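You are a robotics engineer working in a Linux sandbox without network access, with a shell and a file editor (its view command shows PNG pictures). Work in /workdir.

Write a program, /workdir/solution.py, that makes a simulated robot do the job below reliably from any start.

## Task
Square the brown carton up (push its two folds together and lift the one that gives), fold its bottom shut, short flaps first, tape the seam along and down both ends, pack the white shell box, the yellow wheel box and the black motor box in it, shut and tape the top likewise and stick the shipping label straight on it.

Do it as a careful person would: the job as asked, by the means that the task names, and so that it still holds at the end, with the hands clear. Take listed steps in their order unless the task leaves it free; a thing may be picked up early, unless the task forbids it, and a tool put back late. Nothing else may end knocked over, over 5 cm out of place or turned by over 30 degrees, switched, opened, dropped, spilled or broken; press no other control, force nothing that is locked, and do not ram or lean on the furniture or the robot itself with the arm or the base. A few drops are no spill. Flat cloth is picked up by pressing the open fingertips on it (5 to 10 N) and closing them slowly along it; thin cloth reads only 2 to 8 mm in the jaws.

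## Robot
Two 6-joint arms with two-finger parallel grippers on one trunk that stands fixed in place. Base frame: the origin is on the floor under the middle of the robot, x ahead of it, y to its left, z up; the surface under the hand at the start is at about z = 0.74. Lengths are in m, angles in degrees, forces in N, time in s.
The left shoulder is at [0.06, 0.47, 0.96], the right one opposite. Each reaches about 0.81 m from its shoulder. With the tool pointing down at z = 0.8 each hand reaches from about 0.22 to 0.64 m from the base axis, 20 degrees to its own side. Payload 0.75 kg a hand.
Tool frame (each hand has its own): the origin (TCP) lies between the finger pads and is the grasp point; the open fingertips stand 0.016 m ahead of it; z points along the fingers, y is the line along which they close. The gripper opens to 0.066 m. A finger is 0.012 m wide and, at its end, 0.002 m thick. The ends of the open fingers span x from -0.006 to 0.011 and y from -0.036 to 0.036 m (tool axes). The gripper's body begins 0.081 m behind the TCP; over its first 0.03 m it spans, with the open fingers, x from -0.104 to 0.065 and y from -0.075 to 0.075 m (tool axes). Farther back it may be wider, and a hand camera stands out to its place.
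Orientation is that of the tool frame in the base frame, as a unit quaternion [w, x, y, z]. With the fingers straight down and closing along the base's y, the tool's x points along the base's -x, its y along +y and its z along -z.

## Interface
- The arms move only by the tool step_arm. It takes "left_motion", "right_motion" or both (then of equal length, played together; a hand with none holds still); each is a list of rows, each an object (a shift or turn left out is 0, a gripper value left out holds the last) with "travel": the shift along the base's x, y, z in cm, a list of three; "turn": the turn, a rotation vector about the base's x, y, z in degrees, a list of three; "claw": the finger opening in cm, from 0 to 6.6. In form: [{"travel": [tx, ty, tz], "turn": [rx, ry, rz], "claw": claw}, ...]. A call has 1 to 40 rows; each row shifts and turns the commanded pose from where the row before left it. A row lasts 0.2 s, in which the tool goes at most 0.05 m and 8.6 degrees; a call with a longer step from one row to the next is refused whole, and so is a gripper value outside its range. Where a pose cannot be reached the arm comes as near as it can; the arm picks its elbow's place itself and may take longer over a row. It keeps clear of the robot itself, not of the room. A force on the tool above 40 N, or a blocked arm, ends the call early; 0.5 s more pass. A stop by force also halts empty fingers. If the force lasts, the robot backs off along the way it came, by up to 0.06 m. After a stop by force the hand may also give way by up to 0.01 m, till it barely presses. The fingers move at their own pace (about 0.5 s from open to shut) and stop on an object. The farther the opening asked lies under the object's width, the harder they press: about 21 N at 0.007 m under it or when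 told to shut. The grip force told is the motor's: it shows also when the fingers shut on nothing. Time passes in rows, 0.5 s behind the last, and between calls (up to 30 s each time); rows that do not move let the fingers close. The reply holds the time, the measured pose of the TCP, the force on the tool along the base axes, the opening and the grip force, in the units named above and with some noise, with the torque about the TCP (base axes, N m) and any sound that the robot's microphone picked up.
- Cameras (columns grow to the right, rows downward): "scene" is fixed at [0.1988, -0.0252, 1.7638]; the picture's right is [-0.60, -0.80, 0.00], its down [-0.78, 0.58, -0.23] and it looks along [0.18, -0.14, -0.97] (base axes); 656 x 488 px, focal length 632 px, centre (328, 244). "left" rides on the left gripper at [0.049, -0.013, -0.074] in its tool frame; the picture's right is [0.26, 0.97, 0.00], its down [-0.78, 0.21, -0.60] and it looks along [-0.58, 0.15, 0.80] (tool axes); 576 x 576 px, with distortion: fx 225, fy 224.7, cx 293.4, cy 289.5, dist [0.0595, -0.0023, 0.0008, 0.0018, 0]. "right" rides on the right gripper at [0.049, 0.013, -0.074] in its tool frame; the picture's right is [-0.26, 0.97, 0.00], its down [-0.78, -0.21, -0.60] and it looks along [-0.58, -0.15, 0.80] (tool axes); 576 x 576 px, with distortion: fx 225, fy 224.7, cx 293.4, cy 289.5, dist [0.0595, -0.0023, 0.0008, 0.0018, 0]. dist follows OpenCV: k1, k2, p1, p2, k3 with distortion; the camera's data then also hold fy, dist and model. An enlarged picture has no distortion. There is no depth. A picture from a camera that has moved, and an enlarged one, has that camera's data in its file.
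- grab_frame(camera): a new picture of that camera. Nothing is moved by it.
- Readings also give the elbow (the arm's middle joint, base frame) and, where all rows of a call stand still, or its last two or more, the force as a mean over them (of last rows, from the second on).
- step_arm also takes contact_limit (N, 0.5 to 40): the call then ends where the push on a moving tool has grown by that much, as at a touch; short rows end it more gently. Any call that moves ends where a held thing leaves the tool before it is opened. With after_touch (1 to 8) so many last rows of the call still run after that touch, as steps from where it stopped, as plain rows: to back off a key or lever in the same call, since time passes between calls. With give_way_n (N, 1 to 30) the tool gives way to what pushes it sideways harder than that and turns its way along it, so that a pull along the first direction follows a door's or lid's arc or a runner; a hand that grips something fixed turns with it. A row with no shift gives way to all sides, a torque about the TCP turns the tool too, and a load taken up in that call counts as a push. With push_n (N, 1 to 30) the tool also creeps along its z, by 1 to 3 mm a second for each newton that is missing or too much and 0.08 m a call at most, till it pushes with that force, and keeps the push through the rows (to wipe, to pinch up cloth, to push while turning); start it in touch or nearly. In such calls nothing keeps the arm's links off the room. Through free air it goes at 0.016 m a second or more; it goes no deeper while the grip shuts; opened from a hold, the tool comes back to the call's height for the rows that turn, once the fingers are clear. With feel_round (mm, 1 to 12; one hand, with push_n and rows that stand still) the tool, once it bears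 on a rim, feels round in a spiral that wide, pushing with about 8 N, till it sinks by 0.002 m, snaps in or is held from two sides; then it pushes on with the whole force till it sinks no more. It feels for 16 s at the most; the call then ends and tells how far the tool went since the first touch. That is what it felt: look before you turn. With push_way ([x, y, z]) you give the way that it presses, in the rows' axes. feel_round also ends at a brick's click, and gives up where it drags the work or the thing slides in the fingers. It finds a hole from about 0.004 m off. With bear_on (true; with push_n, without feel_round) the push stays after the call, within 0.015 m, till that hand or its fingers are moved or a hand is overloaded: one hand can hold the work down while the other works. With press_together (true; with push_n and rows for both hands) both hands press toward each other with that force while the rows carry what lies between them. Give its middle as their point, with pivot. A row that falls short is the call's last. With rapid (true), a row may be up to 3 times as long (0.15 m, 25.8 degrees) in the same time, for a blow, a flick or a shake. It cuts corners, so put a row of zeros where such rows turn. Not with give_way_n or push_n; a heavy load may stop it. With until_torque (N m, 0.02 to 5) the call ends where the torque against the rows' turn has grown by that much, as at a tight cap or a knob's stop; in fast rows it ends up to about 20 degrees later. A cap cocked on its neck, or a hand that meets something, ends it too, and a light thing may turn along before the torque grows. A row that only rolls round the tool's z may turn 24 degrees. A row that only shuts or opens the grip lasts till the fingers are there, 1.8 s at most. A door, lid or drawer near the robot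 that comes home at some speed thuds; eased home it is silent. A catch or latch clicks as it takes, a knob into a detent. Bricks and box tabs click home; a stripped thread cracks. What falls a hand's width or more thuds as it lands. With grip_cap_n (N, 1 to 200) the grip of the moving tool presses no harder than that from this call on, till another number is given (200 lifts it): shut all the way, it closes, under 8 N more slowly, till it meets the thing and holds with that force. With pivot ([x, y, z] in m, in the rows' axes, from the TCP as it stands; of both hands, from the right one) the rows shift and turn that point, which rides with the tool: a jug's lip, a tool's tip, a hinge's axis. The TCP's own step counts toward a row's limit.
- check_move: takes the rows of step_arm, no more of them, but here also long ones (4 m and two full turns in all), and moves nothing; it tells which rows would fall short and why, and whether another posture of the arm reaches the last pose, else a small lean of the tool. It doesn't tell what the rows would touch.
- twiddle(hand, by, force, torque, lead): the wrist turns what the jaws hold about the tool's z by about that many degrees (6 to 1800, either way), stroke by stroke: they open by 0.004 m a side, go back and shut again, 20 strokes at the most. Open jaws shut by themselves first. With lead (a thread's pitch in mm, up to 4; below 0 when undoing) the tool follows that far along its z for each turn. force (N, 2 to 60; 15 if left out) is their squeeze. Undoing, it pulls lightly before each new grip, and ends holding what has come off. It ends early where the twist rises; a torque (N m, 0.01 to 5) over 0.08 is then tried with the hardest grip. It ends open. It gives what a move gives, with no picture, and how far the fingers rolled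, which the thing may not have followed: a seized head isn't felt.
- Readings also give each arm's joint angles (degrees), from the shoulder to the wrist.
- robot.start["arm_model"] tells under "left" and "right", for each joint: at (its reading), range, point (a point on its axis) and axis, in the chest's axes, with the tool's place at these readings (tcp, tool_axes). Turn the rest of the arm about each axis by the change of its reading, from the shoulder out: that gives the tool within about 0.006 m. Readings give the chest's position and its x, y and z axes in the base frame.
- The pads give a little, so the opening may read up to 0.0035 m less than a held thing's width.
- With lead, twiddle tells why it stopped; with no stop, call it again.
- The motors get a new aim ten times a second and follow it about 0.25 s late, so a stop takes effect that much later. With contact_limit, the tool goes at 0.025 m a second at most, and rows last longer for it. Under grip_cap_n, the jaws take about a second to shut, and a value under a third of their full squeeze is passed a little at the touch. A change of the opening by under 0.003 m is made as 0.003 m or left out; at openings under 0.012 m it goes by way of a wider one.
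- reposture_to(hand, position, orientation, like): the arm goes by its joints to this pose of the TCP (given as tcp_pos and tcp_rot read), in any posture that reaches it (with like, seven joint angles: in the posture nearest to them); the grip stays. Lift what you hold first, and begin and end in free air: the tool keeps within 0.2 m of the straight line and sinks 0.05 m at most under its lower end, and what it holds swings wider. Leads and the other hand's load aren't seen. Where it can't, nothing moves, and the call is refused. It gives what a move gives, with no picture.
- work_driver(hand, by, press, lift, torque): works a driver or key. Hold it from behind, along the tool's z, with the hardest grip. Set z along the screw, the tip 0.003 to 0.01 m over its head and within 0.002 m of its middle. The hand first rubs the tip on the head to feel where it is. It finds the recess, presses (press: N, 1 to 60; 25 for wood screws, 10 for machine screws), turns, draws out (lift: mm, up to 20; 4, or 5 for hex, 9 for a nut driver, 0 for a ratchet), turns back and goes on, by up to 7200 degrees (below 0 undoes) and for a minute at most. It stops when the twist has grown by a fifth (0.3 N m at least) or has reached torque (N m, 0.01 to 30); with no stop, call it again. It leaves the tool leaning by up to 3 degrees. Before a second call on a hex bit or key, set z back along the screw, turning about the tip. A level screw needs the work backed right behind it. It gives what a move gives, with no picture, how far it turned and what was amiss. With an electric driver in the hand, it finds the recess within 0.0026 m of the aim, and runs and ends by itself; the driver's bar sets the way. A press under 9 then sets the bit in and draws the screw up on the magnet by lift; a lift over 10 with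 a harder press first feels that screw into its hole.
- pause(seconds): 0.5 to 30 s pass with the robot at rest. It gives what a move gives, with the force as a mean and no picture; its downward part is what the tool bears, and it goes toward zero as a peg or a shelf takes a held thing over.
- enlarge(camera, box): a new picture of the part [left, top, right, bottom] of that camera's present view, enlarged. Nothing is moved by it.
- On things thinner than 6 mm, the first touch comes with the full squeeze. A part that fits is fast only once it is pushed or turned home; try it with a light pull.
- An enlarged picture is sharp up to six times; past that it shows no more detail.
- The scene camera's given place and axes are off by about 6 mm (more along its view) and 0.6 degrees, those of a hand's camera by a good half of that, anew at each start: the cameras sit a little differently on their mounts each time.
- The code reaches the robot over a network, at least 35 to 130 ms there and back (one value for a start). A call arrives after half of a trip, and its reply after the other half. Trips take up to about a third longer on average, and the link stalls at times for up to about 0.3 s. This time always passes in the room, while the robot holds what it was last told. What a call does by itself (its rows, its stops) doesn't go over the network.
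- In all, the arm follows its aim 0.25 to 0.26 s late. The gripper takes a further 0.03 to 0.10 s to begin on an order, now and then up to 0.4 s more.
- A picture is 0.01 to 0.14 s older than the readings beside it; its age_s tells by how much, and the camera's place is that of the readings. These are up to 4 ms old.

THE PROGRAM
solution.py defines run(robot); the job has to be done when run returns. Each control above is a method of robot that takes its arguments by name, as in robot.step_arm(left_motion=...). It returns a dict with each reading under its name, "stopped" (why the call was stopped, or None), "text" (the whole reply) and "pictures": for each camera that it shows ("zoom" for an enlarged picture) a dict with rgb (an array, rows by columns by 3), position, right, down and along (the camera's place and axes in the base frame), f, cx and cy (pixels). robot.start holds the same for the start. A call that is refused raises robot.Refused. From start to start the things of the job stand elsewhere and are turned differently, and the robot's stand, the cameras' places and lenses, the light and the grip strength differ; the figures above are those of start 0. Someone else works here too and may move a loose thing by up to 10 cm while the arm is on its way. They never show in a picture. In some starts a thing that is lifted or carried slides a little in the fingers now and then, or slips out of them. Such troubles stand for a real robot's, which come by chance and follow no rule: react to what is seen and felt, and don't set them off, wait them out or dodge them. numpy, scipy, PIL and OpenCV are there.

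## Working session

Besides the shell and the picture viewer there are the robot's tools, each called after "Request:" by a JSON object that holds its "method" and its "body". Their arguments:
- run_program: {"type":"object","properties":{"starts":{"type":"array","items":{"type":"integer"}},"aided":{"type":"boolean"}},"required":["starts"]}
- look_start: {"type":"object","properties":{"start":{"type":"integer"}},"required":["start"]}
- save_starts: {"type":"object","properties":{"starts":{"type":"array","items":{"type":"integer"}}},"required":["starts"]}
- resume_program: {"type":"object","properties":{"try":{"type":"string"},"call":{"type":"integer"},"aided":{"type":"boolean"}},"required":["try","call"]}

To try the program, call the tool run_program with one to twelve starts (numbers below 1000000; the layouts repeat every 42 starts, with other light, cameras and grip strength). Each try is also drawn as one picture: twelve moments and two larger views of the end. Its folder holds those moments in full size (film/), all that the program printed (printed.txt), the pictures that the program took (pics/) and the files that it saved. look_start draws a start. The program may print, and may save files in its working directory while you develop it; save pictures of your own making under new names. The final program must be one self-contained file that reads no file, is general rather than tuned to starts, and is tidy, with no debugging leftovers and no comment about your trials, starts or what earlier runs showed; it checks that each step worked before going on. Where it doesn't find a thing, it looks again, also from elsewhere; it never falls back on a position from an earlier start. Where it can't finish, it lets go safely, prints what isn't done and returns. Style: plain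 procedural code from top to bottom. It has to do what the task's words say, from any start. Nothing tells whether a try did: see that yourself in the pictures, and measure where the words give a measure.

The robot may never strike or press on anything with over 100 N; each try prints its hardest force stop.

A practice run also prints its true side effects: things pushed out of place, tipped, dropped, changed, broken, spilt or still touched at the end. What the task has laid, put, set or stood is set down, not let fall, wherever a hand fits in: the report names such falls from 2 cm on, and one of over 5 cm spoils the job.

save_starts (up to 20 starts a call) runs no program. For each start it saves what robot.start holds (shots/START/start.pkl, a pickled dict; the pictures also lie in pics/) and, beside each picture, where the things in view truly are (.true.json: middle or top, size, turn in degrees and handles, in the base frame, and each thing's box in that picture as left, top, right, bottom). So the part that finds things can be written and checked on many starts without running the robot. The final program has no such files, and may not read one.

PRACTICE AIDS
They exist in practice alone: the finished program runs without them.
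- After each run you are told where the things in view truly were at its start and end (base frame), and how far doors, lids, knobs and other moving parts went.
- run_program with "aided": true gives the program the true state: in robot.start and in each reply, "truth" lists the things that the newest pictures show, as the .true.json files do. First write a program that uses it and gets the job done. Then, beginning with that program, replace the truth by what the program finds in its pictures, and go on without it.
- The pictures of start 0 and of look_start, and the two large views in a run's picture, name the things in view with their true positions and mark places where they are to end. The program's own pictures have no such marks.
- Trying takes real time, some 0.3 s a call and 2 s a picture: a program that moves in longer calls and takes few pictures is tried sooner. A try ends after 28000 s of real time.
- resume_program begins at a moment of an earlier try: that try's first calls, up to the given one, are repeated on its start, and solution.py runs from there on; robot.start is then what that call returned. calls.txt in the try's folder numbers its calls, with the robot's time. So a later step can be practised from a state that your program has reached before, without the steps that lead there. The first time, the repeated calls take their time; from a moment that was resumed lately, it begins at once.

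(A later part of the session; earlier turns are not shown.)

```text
truly, parts that move: brown carton left bottom flap turns from 90 (shut) to 0 (open) degrees: 0 at the start, 0 to 108.5 on the way, 89.7 at the end; brown carton front bottom flap turns from 90 (shut) to 0 (open) degrees: 0 at the start, 0 to 90.3 on the way, 90 at the end; brown carton left wall turns from 90 (shut) to 0 (open) degrees: 2 at the start, 2 to 135 on the way, 91.4 at the end; brown carton back bottom flap turns from 90 (shut) to 0 (open) degrees: 0 at the start, -7.8 to 90.4 on the way, 90 at the end; brown carton left top flap turns from 90 (shut) to 0 (open) degrees: 0 at the start, 0 to 106.7 on the way, 90 at the end; brown carton front top flap turns from 90 (shut) to 0 (open) degrees: 0 at the start, -99.8 to 90.4 on the way, 90.1 at the end; brown carton back wall turns from 90 (shut) to 0 (open) degrees: 178 at the start, 45 to 178 on the way, 88.6 at the end; brown carton back top flap turns from 90 (shut) to 0 (open) degrees: 0 at the start, -97.1 to 90.3 on the way, 90.3 at the end
## END call 646 rss 354

start 6: the program ran to its end; ended at 1089 s after 663 calls; force stops 0; side effects: none; picture: runs/129_start6/film.png
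truly, at the start (base frame, m): brown carton middle [0.402, -0.063, 0.742], turned -90.0 degrees; white shell box middle [0.395, 0.139, 0.774], turned 0.0 degrees; brown carton inside top [0.357, -0.063, 0.818], turned -90.0 degrees; yellow wheel box middle [0.418, 0.263, 0.755], turned -145.0 degrees; black motor box middle [0.308, 0.233, 0.758], turned 74.0 degrees; shipping label middle [0.519, 0.257, 0.815], turned -86.0 degrees; brown carton left bottom flap middle [0.317, -0.028, 0.748], turned to 0.0 degrees (shut 90.0, open 0.0); brown carton front bottom flap middle [0.313, -0.063, 0.742], turned to 0.0 degrees (shut 90.0, open 0.0); brown carton left wall middle [0.402, -0.028, 0.748], turned to 2.0 degrees (shut 90.0, open 0.0); brown carton back bottom flap middle [0.313, -0.213, 0.751], turned to 0.0 degrees (shut 90.0, open 0.0); brown carton left top flap middle [0.487, -0.028, 0.748], turned to 0.0 degrees (shut 90.0, open 0.0); brown carton back wall middle [0.402, -0.213, 0.751], turned to 178.0 degrees (shut 90.0, open 0.0); brown carton front top flap middle [0.491, -0.063, 0.742], turned to 0.0 degrees (shut 90.0, open 0.0); brown carton back top flap middle [0.491, -0.213, 0.751], turned to 0.0 degrees (shut 90.0, open 0.0); label feeder middle [0.557, 0.26, 0.777], turned -86.0 degrees; carton leaflet middle [0.738, -0.057, 0.873], turned -98.0 degrees
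truly, at the end (base frame, m): brown carton middle [0.304, -0.211, 0.792], turned 139.0 degrees; white shell box middle [0.339, -0.174, 0.781], turned -41.0 degrees; brown carton inside top [0.354, -0.154, 0.748], turned 139.0 degrees; yellow wheel box middle [0.342, -0.098, 0.762], turned 135.0 degrees; black motor box middle [0.417, -0.17, 0.765], turned -41.0 degrees; shipping label middle [0.385, -0.124, 0.845], turned -132.0 degrees; brown carton front top flap middle [0.329, -0.183, 0.843], turned to 90.1 degrees (shut 90.0, open 0.0); brown carton left top flap middle [0.41, -0.202, 0.839], turned to 89.9 degrees (shut 90.0, open 0.0); red tape gun middle [0.438, -0.444, 0.769], turned 11.0 degrees; red tote middle [0.425, 0.52, 0.754], turned -90.0 degrees; brown carton left wall middle [0.438, -0.228, 0.792], turned to 90.0 degrees (shut 90.0, open 0.0); brown carton back top flap middle [0.38, -0.125, 0.843], turned to 90.2 degrees (shut 90.0, open 0.0); brown carton right top flap middle [0.299, -0.105, 0.839], turned to 89.9 degrees (shut 90.0, open 0.0); gold trophy middle [0.305, -0.685, 0.777], turned -84.0 degrees; silver trophy middle [0.395, -0.685, 0.777], turned -99.0 degrees; brown carton left bottom flap middle [0.41, -0.202, 0.745], turned to 89.7 degrees (shut 90.0, open 0.0)
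truly, parts that move: brown carton left bottom flap turns from 90 (shut) to 0 (open) degrees: 0 at the start, 0 to 106.4 on the way, 89.7 at the end; brown carton front bottom flap turns from 90 (shut) to 0 (open) degrees: 0 at the start, 0 to 90.3 on the way, 90 at the end; brown carton left wall turns from 90 (shut) to 0 (open) degrees: 2 at the start, 2 to 135 on the way, 90 at the end; brown carton back bottom flap turns from 90 (shut) to 0 (open) degrees: 0 at the start, -8 to 90.4 on the way, 90 at the end; brown carton left top flap turns from 90 (shut) to 0 (open) degrees: 0 at the start, 0 to 105.4 on the way, 89.9 at the end; brown carton back wall turns from 90 (shut) to 0 (open) degrees: 178 at the start, 45 to 178 on the way, 90 at the end; brown carton front top flap turns from 90 (shut) to 0 (open) degrees: 0 at the start, -99 to 90.4 on the way, 90.1 at the end; brown carton back top flap turns from 90 (shut) to 0 (open) degrees: 0 at the start, -90.6 to 90.3 on the way, 90.2 at the end
## END call 663 rss 358

start 8: the program ran to its end; ended at 1107 s after 657 calls; force stops 0; side effects: none; picture: runs/129_start8/film.png
truly, at the start (base frame, m): brown carton middle [0.278, -0.02, 0.742], turned -86.0 degrees; white shell box middle [0.375, 0.16, 0.774], turned -15.0 degrees; brown carton inside top [0.233, -0.023, 0.818], turned -86.0 degrees; yellow wheel box middle [0.389, 0.282, 0.755], turned 78.0 degrees; black motor box middle [0.264, 0.28, 0.758], turned 158.0 degrees; shipping label middle [0.482, 0.296, 0.815], turned -81.0 degrees; brown carton left top flap middle [0.36, 0.022, 0.748], turned to 0.0 degrees (shut 90.0, open 0.0); brown carton front top flap middle [0.366, -0.013, 0.742], turned to 0.0 degrees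 (shut 90.0, open 0.0); brown carton left wall middle [0.275, 0.015, 0.748], turned to 2.0 degrees (shut 90.0, open 0.0); brown carton back top flap middle [0.378, -0.162, 0.751], turned to 0.0 degrees (shut 90.0, open 0.0); brown carton left bottom flap middle [0.19, 0.009, 0.748], turned to 0.0 degrees (shut 90.0, open 0.0); brown carton front bottom flap middle [0.189, -0.026, 0.742], turned to 0.0 degrees (shut 90.0, open 0.0); brown carton back wall middle [0.289, -0.169, 0.751], turned to 178.0 degrees (shut 90.0, open 0.0); brown carton back bottom flap middle [0.201, -0.176, 0.751], turned to 0.0 degrees (shut 90.0, open 0.0); label feeder middle [0.52, 0.302, 0.777], turned -81.0 degrees; carton leaflet middle [0.741, 0.09, 0.873], turned -94.0 degrees
truly, at the end (base frame, m): brown carton middle [0.29, -0.225, 0.792], turned 136.0 degrees; white shell box middle [0.329, -0.188, 0.781], turned -44.0 degrees; brown carton inside top [0.344, -0.17, 0.748], turned 136.0 degrees; yellow wheel box middle [0.341, -0.115, 0.762], turned -46.0 degrees; black motor box middle [0.41, -0.186, 0.765], turned 138.0 degrees; shipping label middle [0.372, -0.139, 0.845], turned -134.0 degrees; brown carton front top flap middle [0.317, -0.198, 0.843], turned to 90.1 degrees (shut 90.0, open 0.0); brown carton left top flap middle [0.394, -0.221, 0.839], turned to 89.9 degrees (shut 90.0, open 0.0); red tape gun middle [0.383, -0.391, 0.769], turned 24.0 degrees; brown carton left wall middle [0.423, -0.246, 0.792], turned to 88.0 degrees (shut 90.0, open 0.0); red tote middle [0.375, 0.57, 0.754], turned -90.0 degrees; brown carton back top flap middle [0.367, -0.139, 0.843], turned to 90.2 degrees (shut 90.0, open 0.0); silver trophy middle [0.345, -0.635, 0.777], turned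 -99.0 degrees; gold trophy middle [0.255, -0.635, 0.777], turned -84.0 degrees; label feeder middle [0.52, 0.302, 0.777], turned -81.0 degrees; brown carton right top flap middle [0.29, -0.116, 0.839], turned to 89.9 degrees (shut 90.0, open 0.0)
truly, parts that move: brown carton left top flap turns from 90 (shut) to 0 (open) degrees: 0 at the start, -0.1 to 104.9 on the way, 89.9 at the end; brown carton front top flap turns from 90 (shut) to 0 (open) degrees: 0 at the start, -98.4 to 90.4 on the way, 90.1 at the end; brown carton left wall turns from 90 (shut) to 0 (open) degrees: 2 at the start, 2 to 135 on the way, 88 at the end; brown carton back top flap turns from 90 (shut) to 0 (open) degrees: 0 at the start, -95 to 90.3 on the way, 90.2 at the end; brown carton left bottom flap turns from 90 (shut) to 0 (open) degrees: 0 at the start, 0 to 109.3 on the way, 89.7 at the end; brown carton front bottom flap turns from 90 (shut) to 0 (open) degrees: 0 at the start, 0 to 90.3 on the way, 90 at the end; brown carton back wall turns from 90 (shut) to 0 (open) degrees: 178 at the start, 45 to 178 on the way, 92 at the end; brown carton back bottom flap turns from 90 (shut) to 0 (open) degrees: 0 at the start, -10.7 to 90.4 on the way, 90 at the end
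## END call 657 rss 352

start 11: the program ran to its end; ended at 1081 s after 624 calls; force stops 0; side effects: none; picture: runs/129_start11/film.png
truly, at the start (base frame, m): brown carton middle [0.43, -0.11, 0.742], turned -90.0 degrees; white shell box middle [0.384, 0.059, 0.774], turned 167.0 degrees; brown carton inside top [0.385, -0.11, 0.818], turned -90.0 degrees; yellow wheel box middle [0.348, 0.155, 0.755], turned -4.0 degrees; black motor box middle [0.347, 0.259, 0.758], turned 74.0 degrees; shipping label middle [0.508, 0.195, 0.815], turned -90.0 degrees; brown carton left bottom flap middle [0.345, -0.075, 0.748], turned to 0.0 degrees (shut 90.0, open 0.0); brown carton front bottom flap middle [0.341, -0.11, 0.742], turned to 0.0 degrees (shut 90.0, open 0.0); brown carton left wall middle [0.43, -0.075, 0.748], turned to 2.0 degrees (shut 90.0, open 0.0); brown carton back bottom flap middle [0.341, -0.26, 0.751], turned to 0.0 degrees (shut 90.0, open 0.0); brown carton back wall middle [0.43, -0.26, 0.751], turned to 178.0 degrees (shut 90.0, open 0.0); brown carton left top flap middle [0.515, -0.075, 0.748], turned to 0.0 degrees (shut 90.0, open 0.0); brown carton front top flap middle [0.519, -0.11, 0.742], turned to 0.0 degrees (shut 90.0, open 0.0); label feeder middle [0.546, 0.195, 0.777], turned -90.0 degrees; brown carton back top flap middle [0.519, -0.26, 0.751], turned to 0.0 degrees (shut 90.0, open 0.0)
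truly, at the end (base frame, m): brown carton middle [0.3, -0.214, 0.792], turned 136.0 degrees; white shell box middle [0.335, -0.174, 0.781], turned 136.0 degrees; brown carton inside top [0.353, -0.158, 0.748], turned 136.0 degrees; yellow wheel box middle [0.343, -0.097, 0.762], turned 135.0 degrees; shipping label middle [0.382, -0.128, 0.845], turned -134.0 degrees; brown carton front top flap middle [0.327, -0.186, 0.843], turned to 90.1 degrees (shut 90.0, open 0.0); brown carton left top flap middle [0.403, -0.208, 0.839], turned to 90.0 degrees (shut 90.0, open 0.0); red tote middle [0.425, 0.47, 0.754], turned -90.0 degrees; red tape gun middle [0.441, -0.501, 0.769], turned 7.0 degrees; brown carton left wall middle [0.432, -0.233, 0.792], turned to 87.5 degrees (shut 90.0, open 0.0); brown carton back top flap middle [0.375, -0.126, 0.843], turned to 90.3 degrees (shut 90.0, open 0.0); brown carton right top flap middle [0.299, -0.104, 0.839], turned to 90.0 degrees (shut 90.0, open 0.0); brown carton left bottom flap middle [0.403, -0.208, 0.745], turned to 89.7 degrees (shut 90.0, open 0.0); brown carton front bottom flap middle [0.327, -0.186, 0.742], turned to 90.0 degrees (shut 90.0, open 0.0)
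truly, parts that move: brown carton left bottom flap turns from 90 (shut) to 0 (open) degrees: 0 at the start, 0 to 112.1 on the way, 89.7 at the end; brown carton front bottom flap turns from 90 (shut) to 0 (open) degrees: 0 at the start, 0 to 90.3 on the way, 90 at the end; brown carton left wall turns from 90 (shut) to 0 (open) degrees: 2 at the start, 2 to 135 on the way, 87.5 at the end; brown carton back bottom flap turns from 90 (shut) to 0 (open) degrees: 0 at the start, -8 to 90.4 on the way, 90 at the end; brown carton back wall turns from 90 (shut) to 0 (open) degrees: 178 at the start, 45 to 178 on the way, 92.5 at the end; brown carton left top flap turns from 90 (shut) to 0 (open) degrees: 0 at the start, 0 to 106 on the way, 90 at the end; brown carton front top flap turns from 90 (shut) to 0 (open) degrees: 0 at the start, -98.2 to 90.4 on the way, 90.1 at the end; brown carton back top flap turns from 90 (shut) to 0 (open) degrees: 0 at the start, -95.8 to 90.3 on the way, 90.3 at the end
## END call 624 rss 359

start 13: the program ran to its end; ended at 1129 s after 655 calls; force stops 0; side effects: none; picture: runs/129_start13/film.png
truly, at the start (base frame, m): brown carton middle [0.331, -0.151, 0.742], turned -73.0 degrees; white shell box middle [0.342, 0.071, 0.774], turned -8.0 degrees; brown carton inside top [0.289, -0.164, 0.818], turned -73.0 degrees; yellow wheel box middle [0.328, 0.212, 0.755], turned 46.0 degrees; black motor box middle [0.442, 0.277, 0.758], turned 114.0 degrees; shipping label middle [0.53, 0.102, 0.815], turned -102.0 degrees; brown carton back wall middle [0.376, -0.294, 0.751], turned to 178.0 degrees (shut 90.0, open 0.0); brown carton left wall middle [0.321, -0.117, 0.748], turned to 2.0 degrees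 (shut 90.0, open 0.0); label feeder middle [0.567, 0.094, 0.777], turned -102.0 degrees; brown carton left top flap middle [0.402, -0.092, 0.748], turned to 0.0 degrees (shut 90.0, open 0.0); brown carton back top flap middle [0.461, -0.267, 0.751], turned to 0.0 degrees (shut 90.0, open 0.0); brown carton front top flap middle [0.416, -0.124, 0.742], turned to 0.0 degrees (shut 90.0, open 0.0); brown carton back bottom flap middle [0.291, -0.32, 0.751], turned to 0.0 degrees (shut 90.0, open 0.0); brown carton front bottom flap middle [0.246, -0.177, 0.742], turned to 0.0 degrees (shut 90.0, open 0.0); brown carton left bottom flap middle [0.24, -0.142, 0.748], turned to 0.0 degrees (shut 90.0, open 0.0); red tape gun middle [0.439, -0.499, 0.769], turned 7.0 degrees
truly, at the end (base frame, m): brown carton middle [0.295, -0.217, 0.793], turned 135.0 degrees; white shell box middle [0.329, -0.179, 0.781], turned -45.0 degrees; brown carton inside top [0.349, -0.162, 0.748], turned 135.0 degrees; yellow wheel box middle [0.336, -0.101, 0.762], turned -46.0 degrees; black motor box middle [0.408, -0.174, 0.765], turned 136.0 degrees; shipping label middle [0.376, -0.131, 0.845], turned -136.0 degrees; brown carton front top flap middle [0.322, -0.19, 0.843], turned to 90.0 degrees (shut 90.0, open 0.0); brown carton left top flap middle [0.398, -0.213, 0.839], turned to 89.8 degrees (shut 90.0, open 0.0); red tote middle [0.425, 0.47, 0.754], turned -90.0 degrees; brown carton left wall middle [0.426, -0.238, 0.792], turned to 87.6 degrees (shut 90.0, open 0.0); red tape gun middle [0.433, -0.526, 0.769], turned 0.0 degrees; brown carton back top flap middle [0.371, -0.13, 0.843], turned to 90.1 degrees (shut 90.0, open 0.0); brown carton right top flap middle [0.295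, -0.107, 0.839], turned to 89.8 degrees (shut 90.0, open 0.0); brown carton left bottom flap middle [0.398, -0.213, 0.745], turned to 89.7 degrees (shut 90.0, open 0.0); brown carton front bottom flap middle [0.322, -0.19, 0.742], turned to 90.0 degrees (shut 90.0, open 0.0)
truly, parts that move: brown carton back wall turns from 90 (shut) to 0 (open) degrees: 178 at the start, 45 to 178 on the way, 92.4 at the end; brown carton left wall turns from 90 (shut) to 0 (open) degrees: 2 at the start, 2 to 135 on the way, 87.6 at the end; brown carton left top flap turns from 90 (shut) to 0 (open) degrees: 0 at the start, 0 to 104.8 on the way, 89.8 at the end; brown carton back top flap turns from 90 (shut) to 0 (open) degrees: 0 at the start, -94.7 to 90.3 on the way, 90.1 at the end; brown carton front top flap turns from 90 (shut) to 0 (open) degrees: 0 at the start, -102.1 to 90.4 on the way, 90 at the end; brown carton back bottom flap turns from 90 (shut) to 0 (open) degrees: 0 at the start, -8.4 to 90.4 on the way, 90 at the end; brown carton front bottom flap turns from 90 (shut) to 0 (open) degrees: 0 at the start, 0 to 90.3 on the way, 90 at the end; brown carton left bottom flap turns from 90 (shut) to 0 (open) degrees: 0 at the start, 0 to 108.8 on the way, 89.7 at the end
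## END call 655 rss 360

start 15: the program ran to its end; ended at 1107 s after 652 calls; force stops 0; side effects: none; picture: runs/129_start15/film.png
truly, at the start (base frame, m): brown carton middle [0.292, -0.198, 0.742], turned -81.0 degrees; white shell box middle [0.438, -0.007, 0.774], turned -23.0 degrees; brown carton inside top [0.248, -0.205, 0.818], turned -81.0 degrees; yellow wheel box middle [0.26, 0.019, 0.755], turned -168.0 degrees; black motor box middle [0.276, 0.169, 0.758], turned -52.0 degrees; shipping label middle [0.454, 0.152, 0.815], turned -82.0 degrees; brown carton left top flap middle [0.371, -0.151, 0.748], turned to 0.0 degrees (shut 90.0, open 0.0); brown carton front top flap middle [0.38, -0.185, 0.742], turned to 0.0 degrees (shut 90.0, open 0.0); brown carton left wall middle [0.287, -0.164, 0.748], turned to 2.0 degrees (shut 90.0, open 0.0); brown carton back top flap middle [0.403, -0.333, 0.751], turned to 0.0 degrees (shut 90.0, open 0.0); brown carton back wall middle [0.315, -0.346, 0.751], turned to 178.0 degrees (shut 90.0, open 0.0); brown carton left bottom flap middle [0.203, -0.177, 0.748], turned to 0.0 degrees (shut 90.0, open 0.0); brown carton front bottom flap middle [0.204, -0.212, 0.742], turned to 0.0 degrees (shut 90.0, open 0.0); brown carton back bottom flap middle [0.227, -0.36, 0.751], turned to 0.0 degrees (shut 90.0, open 0.0); label feeder middle [0.491, 0.158, 0.777], turned -82.0 degrees; red tape gun middle [0.389, -0.549, 0.769], turned 7.0 degrees
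truly, at the end (base frame, m): brown carton middle [0.285, -0.216, 0.792], turned 137.0 degrees; white shell box middle [0.321, -0.181, 0.781], turned -42.0 degrees; brown carton inside top [0.337, -0.159, 0.748], turned 137.0 degrees; yellow wheel box middle [0.331, -0.106, 0.762], turned 129.0 degrees; black motor box middle [0.402, -0.18, 0.765], turned -42.0 degrees; shipping label middle [0.367, -0.132, 0.845], turned -133.0 degrees; brown carton front top flap middle [0.311, -0.188, 0.843], turned to 90.1 degrees (shut 90.0, open 0.0); brown carton left top flap middle [0.395, -0.21, 0.839], turned to 89.9 degrees (shut 90.0, open 0.0); red tote middle [0.375, 0.42, 0.754], turned -90.0 degrees; red tape gun middle [0.395, -0.545, 0.769], turned 5.0 degrees; brown carton left wall middle [0.422, -0.237, 0.792], turned to 92.4 degrees (shut 90.0, open 0.0); brown carton back top flap middle [0.368, -0.135, 0.843], turned to 90.2 degrees (shut 90.0, open 0.0); clear wheel tube middle [0.393, 0.612, 0.766], turned -92.0 degrees; brown carton right top flap middle [0.284, -0.113, 0.839], turned to 89.9 degrees (shut 90.0, open 0.0); brown carton left bottom flap middle [0.395, -0.21, 0.745], turned to 89.7 degrees (shut 90.0, open 0.0); brown carton front bottom flap middle [0.311, -0.188, 0.742], turned to 90.0 degrees (shut 90.0, open 0.0)
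truly, parts that move: brown carton left top flap turns from 90 (shut) to 0 (open) degrees: 0 at the start, 0 to 105.4 on the way, 89.9 at the end; brown carton front top flap turns from 90 (shut) to 0 (open) degrees: 0 at the start, -101.3 to 90.4 on the way, 90.1 at the end; brown carton left wall turns from 90 (shut) to 0 (open) degrees: 2 at the start, 2 to 135 on the way, 92.4 at the end; brown carton back top flap turns from 90 (shut) to 0 (open) degrees: 0 at the start, -94.2 to 90.3 on the way, 90.2 at the end; brown carton back wall turns from 90 (shut) to 0 (open) degrees: 178 at the start, 45 to 178 on the way, 87.6 at the end; brown carton left bottom flap turns from 90 (shut) to 0 (open) degrees: 0 at the start, 0 to 111.1 on the way, 89.7 at the end; brown carton front bottom flap turns from 90 (shut) to 0 (open) degrees: 0 at the start, 0 to 90.3 on the way, 90 at the end; brown carton back bottom flap turns from 90 (shut) to 0 (open) degrees: 0 at the start, -8.9 to 90.3 on the way, 90 at the end
## END call 652 rss 351

start 17: the program ran to its end; ended at 1186 s after 721 calls; force stops 0; side effects: none; picture: runs/129_start17/film.png
truly, at the start (base frame, m): brown carton middle [0.38, -0.06, 0.742], turned -90.0 degrees; white shell box middle [0.429, 0.095, 0.774], turned 179.0 degrees; brown carton inside top [0.335, -0.06, 0.818], turned -90.0 degrees; yellow wheel box middle [0.312, 0.165, 0.755], turned 163.0 degrees; black motor box middle [0.283, 0.341, 0.758], turned -175.0 degrees; shipping label middle [0.458, 0.245, 0.815], turned -90.0 degrees; brown carton left wall middle [0.38, -0.025, 0.748], turned to 2.0 degrees (shut 90.0, open 0.0); brown carton left bottom flap middle [0.295, -0.025, 0.748], turned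 to 0.0 degrees (shut 90.0, open 0.0); brown carton front bottom flap middle [0.291, -0.06, 0.742], turned to 0.0 degrees (shut 90.0, open 0.0); brown carton back wall middle [0.38, -0.21, 0.751], turned to 178.0 degrees (shut 90.0, open 0.0); brown carton back bottom flap middle [0.291, -0.21, 0.751], turned to 0.0 degrees (shut 90.0, open 0.0); label feeder middle [0.496, 0.245, 0.777], turned -90.0 degrees; brown carton left top flap middle [0.465, -0.025, 0.748], turned to 0.0 degrees (shut 90.0, open 0.0); brown carton front top flap middle [0.469, -0.06, 0.742], turned to 0.0 degrees (shut 90.0, open 0.0); brown carton back top flap middle [0.469, -0.21, 0.751], turned to 0.0 degrees (shut 90.0, open 0.0); carton leaflet middle [0.699, 0.04, 0.873], turned -90.0 degrees
truly, at the end (base frame, m): brown carton middle [0.282, -0.215, 0.792], turned 137.0 degrees; white shell box middle [0.32, -0.179, 0.781], turned 136.0 degrees; brown carton inside top [0.334, -0.159, 0.748], turned 137.0 degrees; yellow wheel box middle [0.328, -0.104, 0.762], turned 136.0 degrees; shipping label middle [0.364, -0.13, 0.845], turned -133.0 degrees; brown carton left top flap middle [0.391, -0.21, 0.839], turned to 89.9 degrees (shut 90.0, open 0.0); brown carton front top flap middle [0.308, -0.187, 0.843], turned to 90.1 degrees (shut 90.0, open 0.0); red tape gun middle [0.391, -0.447, 0.769], turned 11.0 degrees; red tote middle [0.375, 0.52, 0.754], turned -90.0 degrees; brown carton left wall middle [0.418, -0.237, 0.792], turned to 92.3 degrees (shut 90.0, open 0.0); brown carton back top flap middle [0.365, -0.134, 0.843], turned to 90.2 degrees (shut 90.0, open 0.0); brown carton right top flap middle [0.281, -0.112, 0.839], turned to 89.9 degrees (shut 90.0, open 0.0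); label feeder middle [0.496, 0.245, 0.777], turned -90.0 degrees; brown carton left bottom flap middle [0.391, -0.21, 0.745], turned to 89.7 degrees (shut 90.0, open 0.0); silver trophy middle [0.345, -0.685, 0.777], turned -99.0 degrees; gold trophy middle [0.255, -0.685, 0.777], turned -84.0 degrees
truly, parts that move: brown carton left wall turns from 90 (shut) to 0 (open) degrees: 2 at the start, 2 to 135 on the way, 92.3 at the end; brown carton left bottom flap turns from 90 (shut) to 0 (open) degrees: 0 at the start, 0 to 107.9 on the way, 89.7 at the end; brown carton front bottom flap turns from 90 (shut) to 0 (open) degrees: 0 at the start, 0 to 90.3 on the way, 90 at the end; brown carton back wall turns from 90 (shut) to 0 (open) degrees: 178 at the start, 45 to 178 on the way, 87.7 at the end; brown carton back bottom flap turns from 90 (shut) to 0 (open) degrees: 0 at the start, -9.6 to 90.4 on the way, 90 at the end; brown carton left top flap turns from 90 (shut) to 0 (open) degrees: 0 at the start, 0 to 106.4 on the way, 89.9 at the end; brown carton front top flap turns from 90 (shut) to 0 (open) degrees: 0 at the start, -98.1 to 90.4 on the way, 90.1 at the end; brown carton back top flap turns from 90 (shut) to 0 (open) degrees: 0 at the start, -96.6 to 90.3 on the way, 90.2 at the end
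## END call 721 rss 359

start 18: the program ran to its end; ended at 1113 s after 652 calls; force stops 0; side effects: none; picture: runs/129_start18/film.png
truly, at the start (base frame, m): brown carton middle [0.386, -0.206, 0.742], turned -68.0 degrees; white shell box middle [0.466, -0.002, 0.774], turned 0.0 degrees; brown carton inside top [0.344, -0.222, 0.818], turned -68.0 degrees; yellow wheel box middle [0.309, 0.065, 0.755], turned 26.0 degrees; black motor box middle [0.284, 0.186, 0.758], turned 110.0 degrees; shipping label middle [0.431, 0.138, 0.815], turned -78.0 degrees; brown carton back wall middle [0.441, -0.345, 0.751], turned to 178.0 degrees (shut 90.0, open 0.0); brown carton back top flap middle [0.524, -0.312, 0.751], turned to 0.0 degrees (shut 90.0, open 0.0); brown carton back bottom flap middle [0.359, -0.378, 0.751], turned to 0.0 degrees (shut 90.0, open 0.0); label feeder middle [0.468, 0.146, 0.777], turned -78.0 degrees; red tape gun middle [0.389, -0.549, 0.769], turned 7.0 degrees; brown carton front top flap middle [0.468, -0.173, 0.742], turned to 0.0 degrees (shut 90.0, open 0.0); brown carton left wall middle [0.373, -0.173, 0.748], turned to 2.0 degrees (shut 90.0, open 0.0); brown carton front bottom flap middle [0.303, -0.239, 0.742], turned to 0.0 degrees (shut 90.0, open 0.0); brown carton left top flap middle [0.451, -0.142, 0.748], turned to 0.0 degrees (shut 90.0, open 0.0); brown carton left bottom flap middle [0.294, -0.205, 0.748], turned to 0.0 degrees (shut 90.0, open 0.0)
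truly, at the end (base frame, m): brown carton middle [0.305, -0.204, 0.792], turned 137.0 degrees; white shell box middle [0.337, -0.172, 0.781], turned -43.0 degrees; brown carton inside top [0.358, -0.148, 0.748], turned 137.0 degrees; yellow wheel box middle [0.351, -0.094, 0.762], turned -49.0 degrees; black motor box middle [0.42, -0.171, 0.765], turned 137.0 degrees; shipping label middle [0.39, -0.12, 0.845], turned -134.0 degrees; red tote middle [0.375, 0.42, 0.754], turned -90.0 degrees; brown carton front top flap middle [0.332, -0.176, 0.843], turned to 90.1 degrees (shut 90.0, open 0.0); brown carton left top flap middle [0.415, -0.2, 0.839], turned to 89.9 degrees (shut 90.0, open 0.0); red tape gun middle [0.39, -0.553, 0.769], turned 9.0 degrees; brown carton left wall middle [0.442, -0.227, 0.792], turned to 92.3 degrees (shut 90.0, open 0.0); clear wheel tube middle [0.393, 0.612, 0.766], turned -92.0 degrees; brown carton back top flap middle [0.389, -0.125, 0.843], turned to 90.2 degrees (shut 90.0, open 0.0); brown carton right top flap middle [0.306, -0.101, 0.839], turned to 89.9 degrees (shut 90.0, open 0.0); brown carton left bottom flap middle [0.415, -0.2, 0.745], turned to 89.7 degrees (shut 90.0, open 0.0); brown carton front bottom flap middle [0.332, -0.176, 0.742], turned to 90.0 degrees (shut 90.0, open 0.0)
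truly, parts that move: brown carton back wall turns from 90 (shut) to 0 (open) degrees: 178 at the start, 45 to 178 on the way, 87.7 at the end; brown carton back top flap turns from 90 (shut) to 0 (open) degrees: 0 at the start, -95.7 to 90.3 on the way, 90.2 at the end; brown carton back bottom flap turns from 90 (shut) to 0 (open) degrees: 0 at the start, -8.6 to 90.4 on the way, 90 at the end; brown carton front top flap turns from 90 (shut) to 0 (open) degrees: 0 at the start, -97.1 to 90.5 on the way, 90.1 at the end; brown carton left wall turns from 90 (shut) to 0 (open) degrees: 2 at the start, 2 to 135 on the way, 92.3 at the end; brown carton front bottom flap turns from 90 (shut) to 0 (open) degrees: 0 at the start, 0 to 90.3 on the way, 90 at the end; brown carton left top flap turns from 90 (shut) to 0 (open) degrees: 0 at the start, 0 to 105 on the way, 89.9 at the end; brown carton left bottom flap turns from 90 (shut) to 0 (open) degrees: 0 at the start, 0 to 109.3 on the way, 89.7 at the end
## END call 652 rss 355

start 19: the program ran to its end; ended at 1063 s after 639 calls; force stops 1, the hardest at 40 N; side effects: none; picture: runs/129_start19/film.png
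truly, at the start (base frame, m): brown carton middle [0.42, -0.207, 0.742], turned -97.0 degrees; white shell box middle [0.414, -0.018, 0.774], turned -8.0 degrees; brown carton inside top [0.376, -0.202, 0.818], turned -97.0 degrees; yellow wheel box middle [0.259, -0.031, 0.755], turned 23.0 degrees; black motor box middle [0.329, 0.097, 0.758], turned -133.0 degrees; shipping label middle [0.473, 0.102, 0.815], turned -83.0 degrees; label feeder middle [0.511, 0.107, 0.777], turned -83.0 degrees; brown carton left bottom flap middle [0.34, -0.162, 0.748], turned to 0.0 degrees (shut 90.0, open 0.0); brown carton left wall middle [0.424, -0.172, 0.748], turned to 2.0 degrees (shut 90.0, open 0.0); brown carton back wall middle [0.403, -0.356, 0.751], turned to 178.0 degrees (shut 90.0, open 0.0); brown carton back bottom flap middle [0.315, -0.346, 0.751], turned to 0.0 degrees (shut 90.0, open 0.0); brown carton front bottom flap middle [0.332, -0.197, 0.742], turned to 0.0 degrees (shut 90.0, open 0.0); brown carton back top flap middle [0.491, -0.366, 0.751], turned to 0.0 degrees (shut 90.0, open 0.0); red tote middle [0.375, 0.37, 0.754], turned -90.0 degrees; brown carton left top flap middle [0.509, -0.181, 0.748], turned to 0.0 degrees (shut 90.0, open 0.0); brown carton front top flap middle [0.508, -0.217, 0.742], turned to 0.0 degrees (shut 90.0, open 0.0)
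truly, at the end (base frame, m): brown carton middle [0.294, -0.213, 0.792], turned 136.0 degrees; white shell box middle [0.332, -0.177, 0.781], turned -44.0 degrees; brown carton inside top [0.347, -0.158, 0.748], turned 136.0 degrees; yellow wheel box middle [0.342, -0.101, 0.762], turned -45.0 degrees; black motor box middle [0.413, -0.176, 0.765], turned 136.0 degrees; shipping label middle [0.379, -0.13, 0.845], turned -134.0 degrees; brown carton front top flap middle [0.32, -0.186, 0.843], turned to 90.1 degrees (shut 90.0, open 0.0); brown carton left top flap middle [0.403, -0.21, 0.839], turned to 90.0 degrees (shut 90.0, open 0.0); red tote middle [0.375, 0.37, 0.754], turned -90.0 degrees; brown carton left wall middle [0.43, -0.238, 0.792], turned to 92.3 degrees (shut 90.0, open 0.0); red tape gun middle [0.388, -0.6, 0.769], turned 6.0 degrees; brown carton back top flap middle [0.378, -0.134, 0.843], turned to 90.3 degrees (shut 90.0, open 0.0); brown carton right top flap middle [0.295, -0.11, 0.839], turned to 90.0 degrees (shut 90.0, open 0.0); brown carton left bottom flap middle [0.403, -0.21, 0.745], turned to 89.7 degrees (shut 90.0, open 0.0); brown carton front bottom flap middle [0.32, -0.186, 0.742], turned to 90.0 degrees (shut 90.0, open 0.0)
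truly, parts that move: brown carton left bottom flap turns from 90 (shut) to 0 (open) degrees: 0 at the start, 0 to 106.7 on the way, 89.7 at the end; brown carton left wall turns from 90 (shut) to 0 (open) degrees: 2 at the start, 2 to 135 on the way, 92.3 at the end; brown carton back wall turns from 90 (shut) to 0 (open) degrees: 178 at the start, 45 to 178 on the way, 87.7 at the end; brown carton back bottom flap turns from 90 (shut) to 0 (open) degrees: 0 at the start, -8.6 to 90.4 on the way, 90 at the end; brown carton front bottom flap turns from 90 (shut) to 0 (open) degrees: 0 at the start, 0 to 90.3 on the way, 90 at the end; brown carton back top flap turns from 90 (shut) to 0 (open) degrees: 0 at the start, -97.3 to 90.3 on the way, 90.3 at the end; brown carton left top flap turns from 90 (shut) to 0 (open) degrees: 0 at the start, -0.1 to 107.2 on the way, 90 at the end; brown carton front top flap turns from 90 (shut) to 0 (open) degrees: 0 at the start, -101.3 to 90.4 on the way, 90.1 at the end
## END call 639 rss 355
```

```bash
cd /workdir; sed -n '/MARK stand /,$p' runs/129_start7/log.txt | cut -c1-190 | head -40; for r in $(ls runs | grep ^129); do echo "$r: $(grep -E "^   wall|MARK turn_over" runs/$r/log.txt | sed 's/   wall //; s/## MARK turn.*/ ||/' | tr '\n' ' ')"; done
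```

```text
## MARK stand call 131 t=273.1
## MARK crease_short_flaps True call 138 t=285.5
   std [376 -155 866] -45.7 th90 [55 58 0 -7] q[36 27] err [-1 -1 -1] 0.0 -0 [-2 1 0 0]
## MARK catch_short_flaps True call 158 t=308.1
   NOT FOUND [376 -155 866] -45.7 th90 [55 58 0 -7] q[23 21 15 12] err [-5 8 -13] -5.5 -2 [-32 -51 -63 -35] TILT 7
   NOT FOUND [376 -155 866] -45.7 th90 [55 58 0 -7] q[18 16 12 10] err [-4 8 -13] -5.5 -2 [-32 -51 -64 -35] TILT 7
## MARK shut False call 167 t=328.5
   NOT FOUND [376 -155 866] -45.7 th90 [55 58 0 -7] q[5 5 5 5 12 9 6 7] err [50 -58 -136] 8.6 -0 [-30 -28 -35 -34] TILT 80
  !! call 174 stopped in row 1 (left hand): the force on the tool passed its limit at 41 N (the readings are from after the stop); the commanded pose is now the measured one
   NOT FOUND [376 -155 866] -45.7 th90 [55 58 0 -7] q[2 2 1 2 4 3 2 3] err [89 -9 -104] -54.0 1 [-31 -27 -37 -34] TILT 73
   NOT FOUND [376 -155 866] -45.7 th90 [55 58 0 -7] q[2 3 3 3 6 2 3 3] err [49 -62 -132] 6.4 1 [-31 -27 -37 -34] TILT 80
   NOT FOUND [376 -155 866] -45.7 th90 [55 58 0 -7] q[4 4 4 4 12 13 11 12] err [43 -528 -120] 46.7 1 [-30 -28 -26 -44] TILT 69
   NOT FOUND [376 -155 866] -45.7 th90 [55 58 0 -7] q[4 5 3 5 8 7 6 6] err [45 -98 -130] -68.2 1 [-31 -27 -37 -34] TILT 72
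  !! call 201 stopped in row 1 (right hand): the force on the tool passed its limit at 41 N (the readings are from after the stop); the commanded pose is now the measured one
   NOT FOUND [376 -155 866] -45.7 th90 [55 58 0 -7] q[2 1 2 1 7 3 2 2] err [82 -14 -102] -58.0 1 [-31 -26 -33 -34] TILT 71
   NOT FOUND [376 -155 866] -45.7 th90 [55 58 0 -7] q[1 3 3 3 4 1 2 2] err [44 -62 -132] 2.3 0 [-30 -26 -31 -34] TILT 78
   NOT FOUND [376 -155 866] -45.7 th90 [55 58 0 -7] q[4 4 5 4 11 14 10 13] err [40 -531 -119] 44.2 0 [-29 -27 -26 -38] TILT 66
Stopped, as the carton can't be found. Not done: shutting and taping the bottom, turning it over, packing the boxes, shutting and taping the top, sticking the label on.
## END call 224 rss 357
129_start11: 1 50 [-40 42 0] 1 50 [-10 12 0] -1 -78 [-2 15 3] -1 -78 [-24 35 3]  || 1 50 [-40 45 0] 1 50 [-10 17 0] -1 -76 [-2 13 0] -1 -70 [-32 32 3] 
129_start13: 1 50 [-40 44 0] 1 50 [-10 13 1] -1 -78 [-2 16 -2] -1 -78 [-24 35 -1]  || 1 50 [-40 45 0] 1 50 [-10 16 0] -1 -78 [-2 15 1] -1 -72 [-32 33 3] 
129_start14: 1 50 [-40 45 0] 1 50 [-10 17 0] -1 -78 [-2 14 -4] -1 -78 [-24 37 -4]  || 1 50 [-40 41 0] 1 50 [-10 14 0] -1 -72 [-2 10 0] -1 -70 [-34 41 0] 
129_start15: 1 50 [-40 41 0] 1 50 [-10 16 0] -1 -78 [-2 14 0] -1 -78 [-24 36 0]  || 1 50 [-40 43 -4] 1 50 [-10 12 -4] -1 -78 [-2 10 -4] -1 -72 [-32 35 -4] 
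129_start17: 1 50 [-40 40 0] 1 50 [-10 17 0] -1 -78 [-2 15 0] -1 -78 [-24 34 0]  || 1 50 [-40 42 0] 1 50 [-10 13 0] -1 -76 [-2 12 3] -1 -70 [-32 32 8] 
129_start18: 1 50 [-40 44 3] 1 50 [-10 18 3] -1 -78 [-2 13 0] -1 -78 [-24 34 3]  || 1 50 [-40 44 0] 1 50 [-10 15 0] -1 -76 [-2 6 3] -1 -70 [-32 35 3] 
129_start19: 1 50 [-40 44 3] 1 50 [-10 17 3] -1 -78 [-2 0 9] -1 -78 [-24 29 9]  || 1 50 [-40 42 0] 1 50 [-10 13 0] -1 -76 [-2 6 3] -1 -70 [-34 34 3] 
129_start5: 1 50 [-40 43 0] 1 50 [-10 17 0] -1 -78 [-2 14 0] -1 -78 [-24 36 1]  || 1 50 [-40 47 0] 1 50 [-10 17 0] -1 -76 [-2 15 1] -1 -70 [-32 33 6] 
129_start6: 1 50 [-40 43 0] 1 50 [-10 15 0] -1 -78 [-2 13 0] -1 -78 [-24 35 0]  || 1 50 [-40 43 0] 1 50 [-10 14 0] -1 -76 [-2 13 0] -1 -70 [-34 34 0] 
129_start7: 
129_start8: 1 50 [-40 43 0] 1 50 [-10 14 0] -1 -78 [-2 16 0] -1 -78 [-24 37 0]  || 1 50 [-40 42 0] 1 50 [-10 11 0] -1 -76 [-2 5 0] -1 -68 [-32 32 1] 
```

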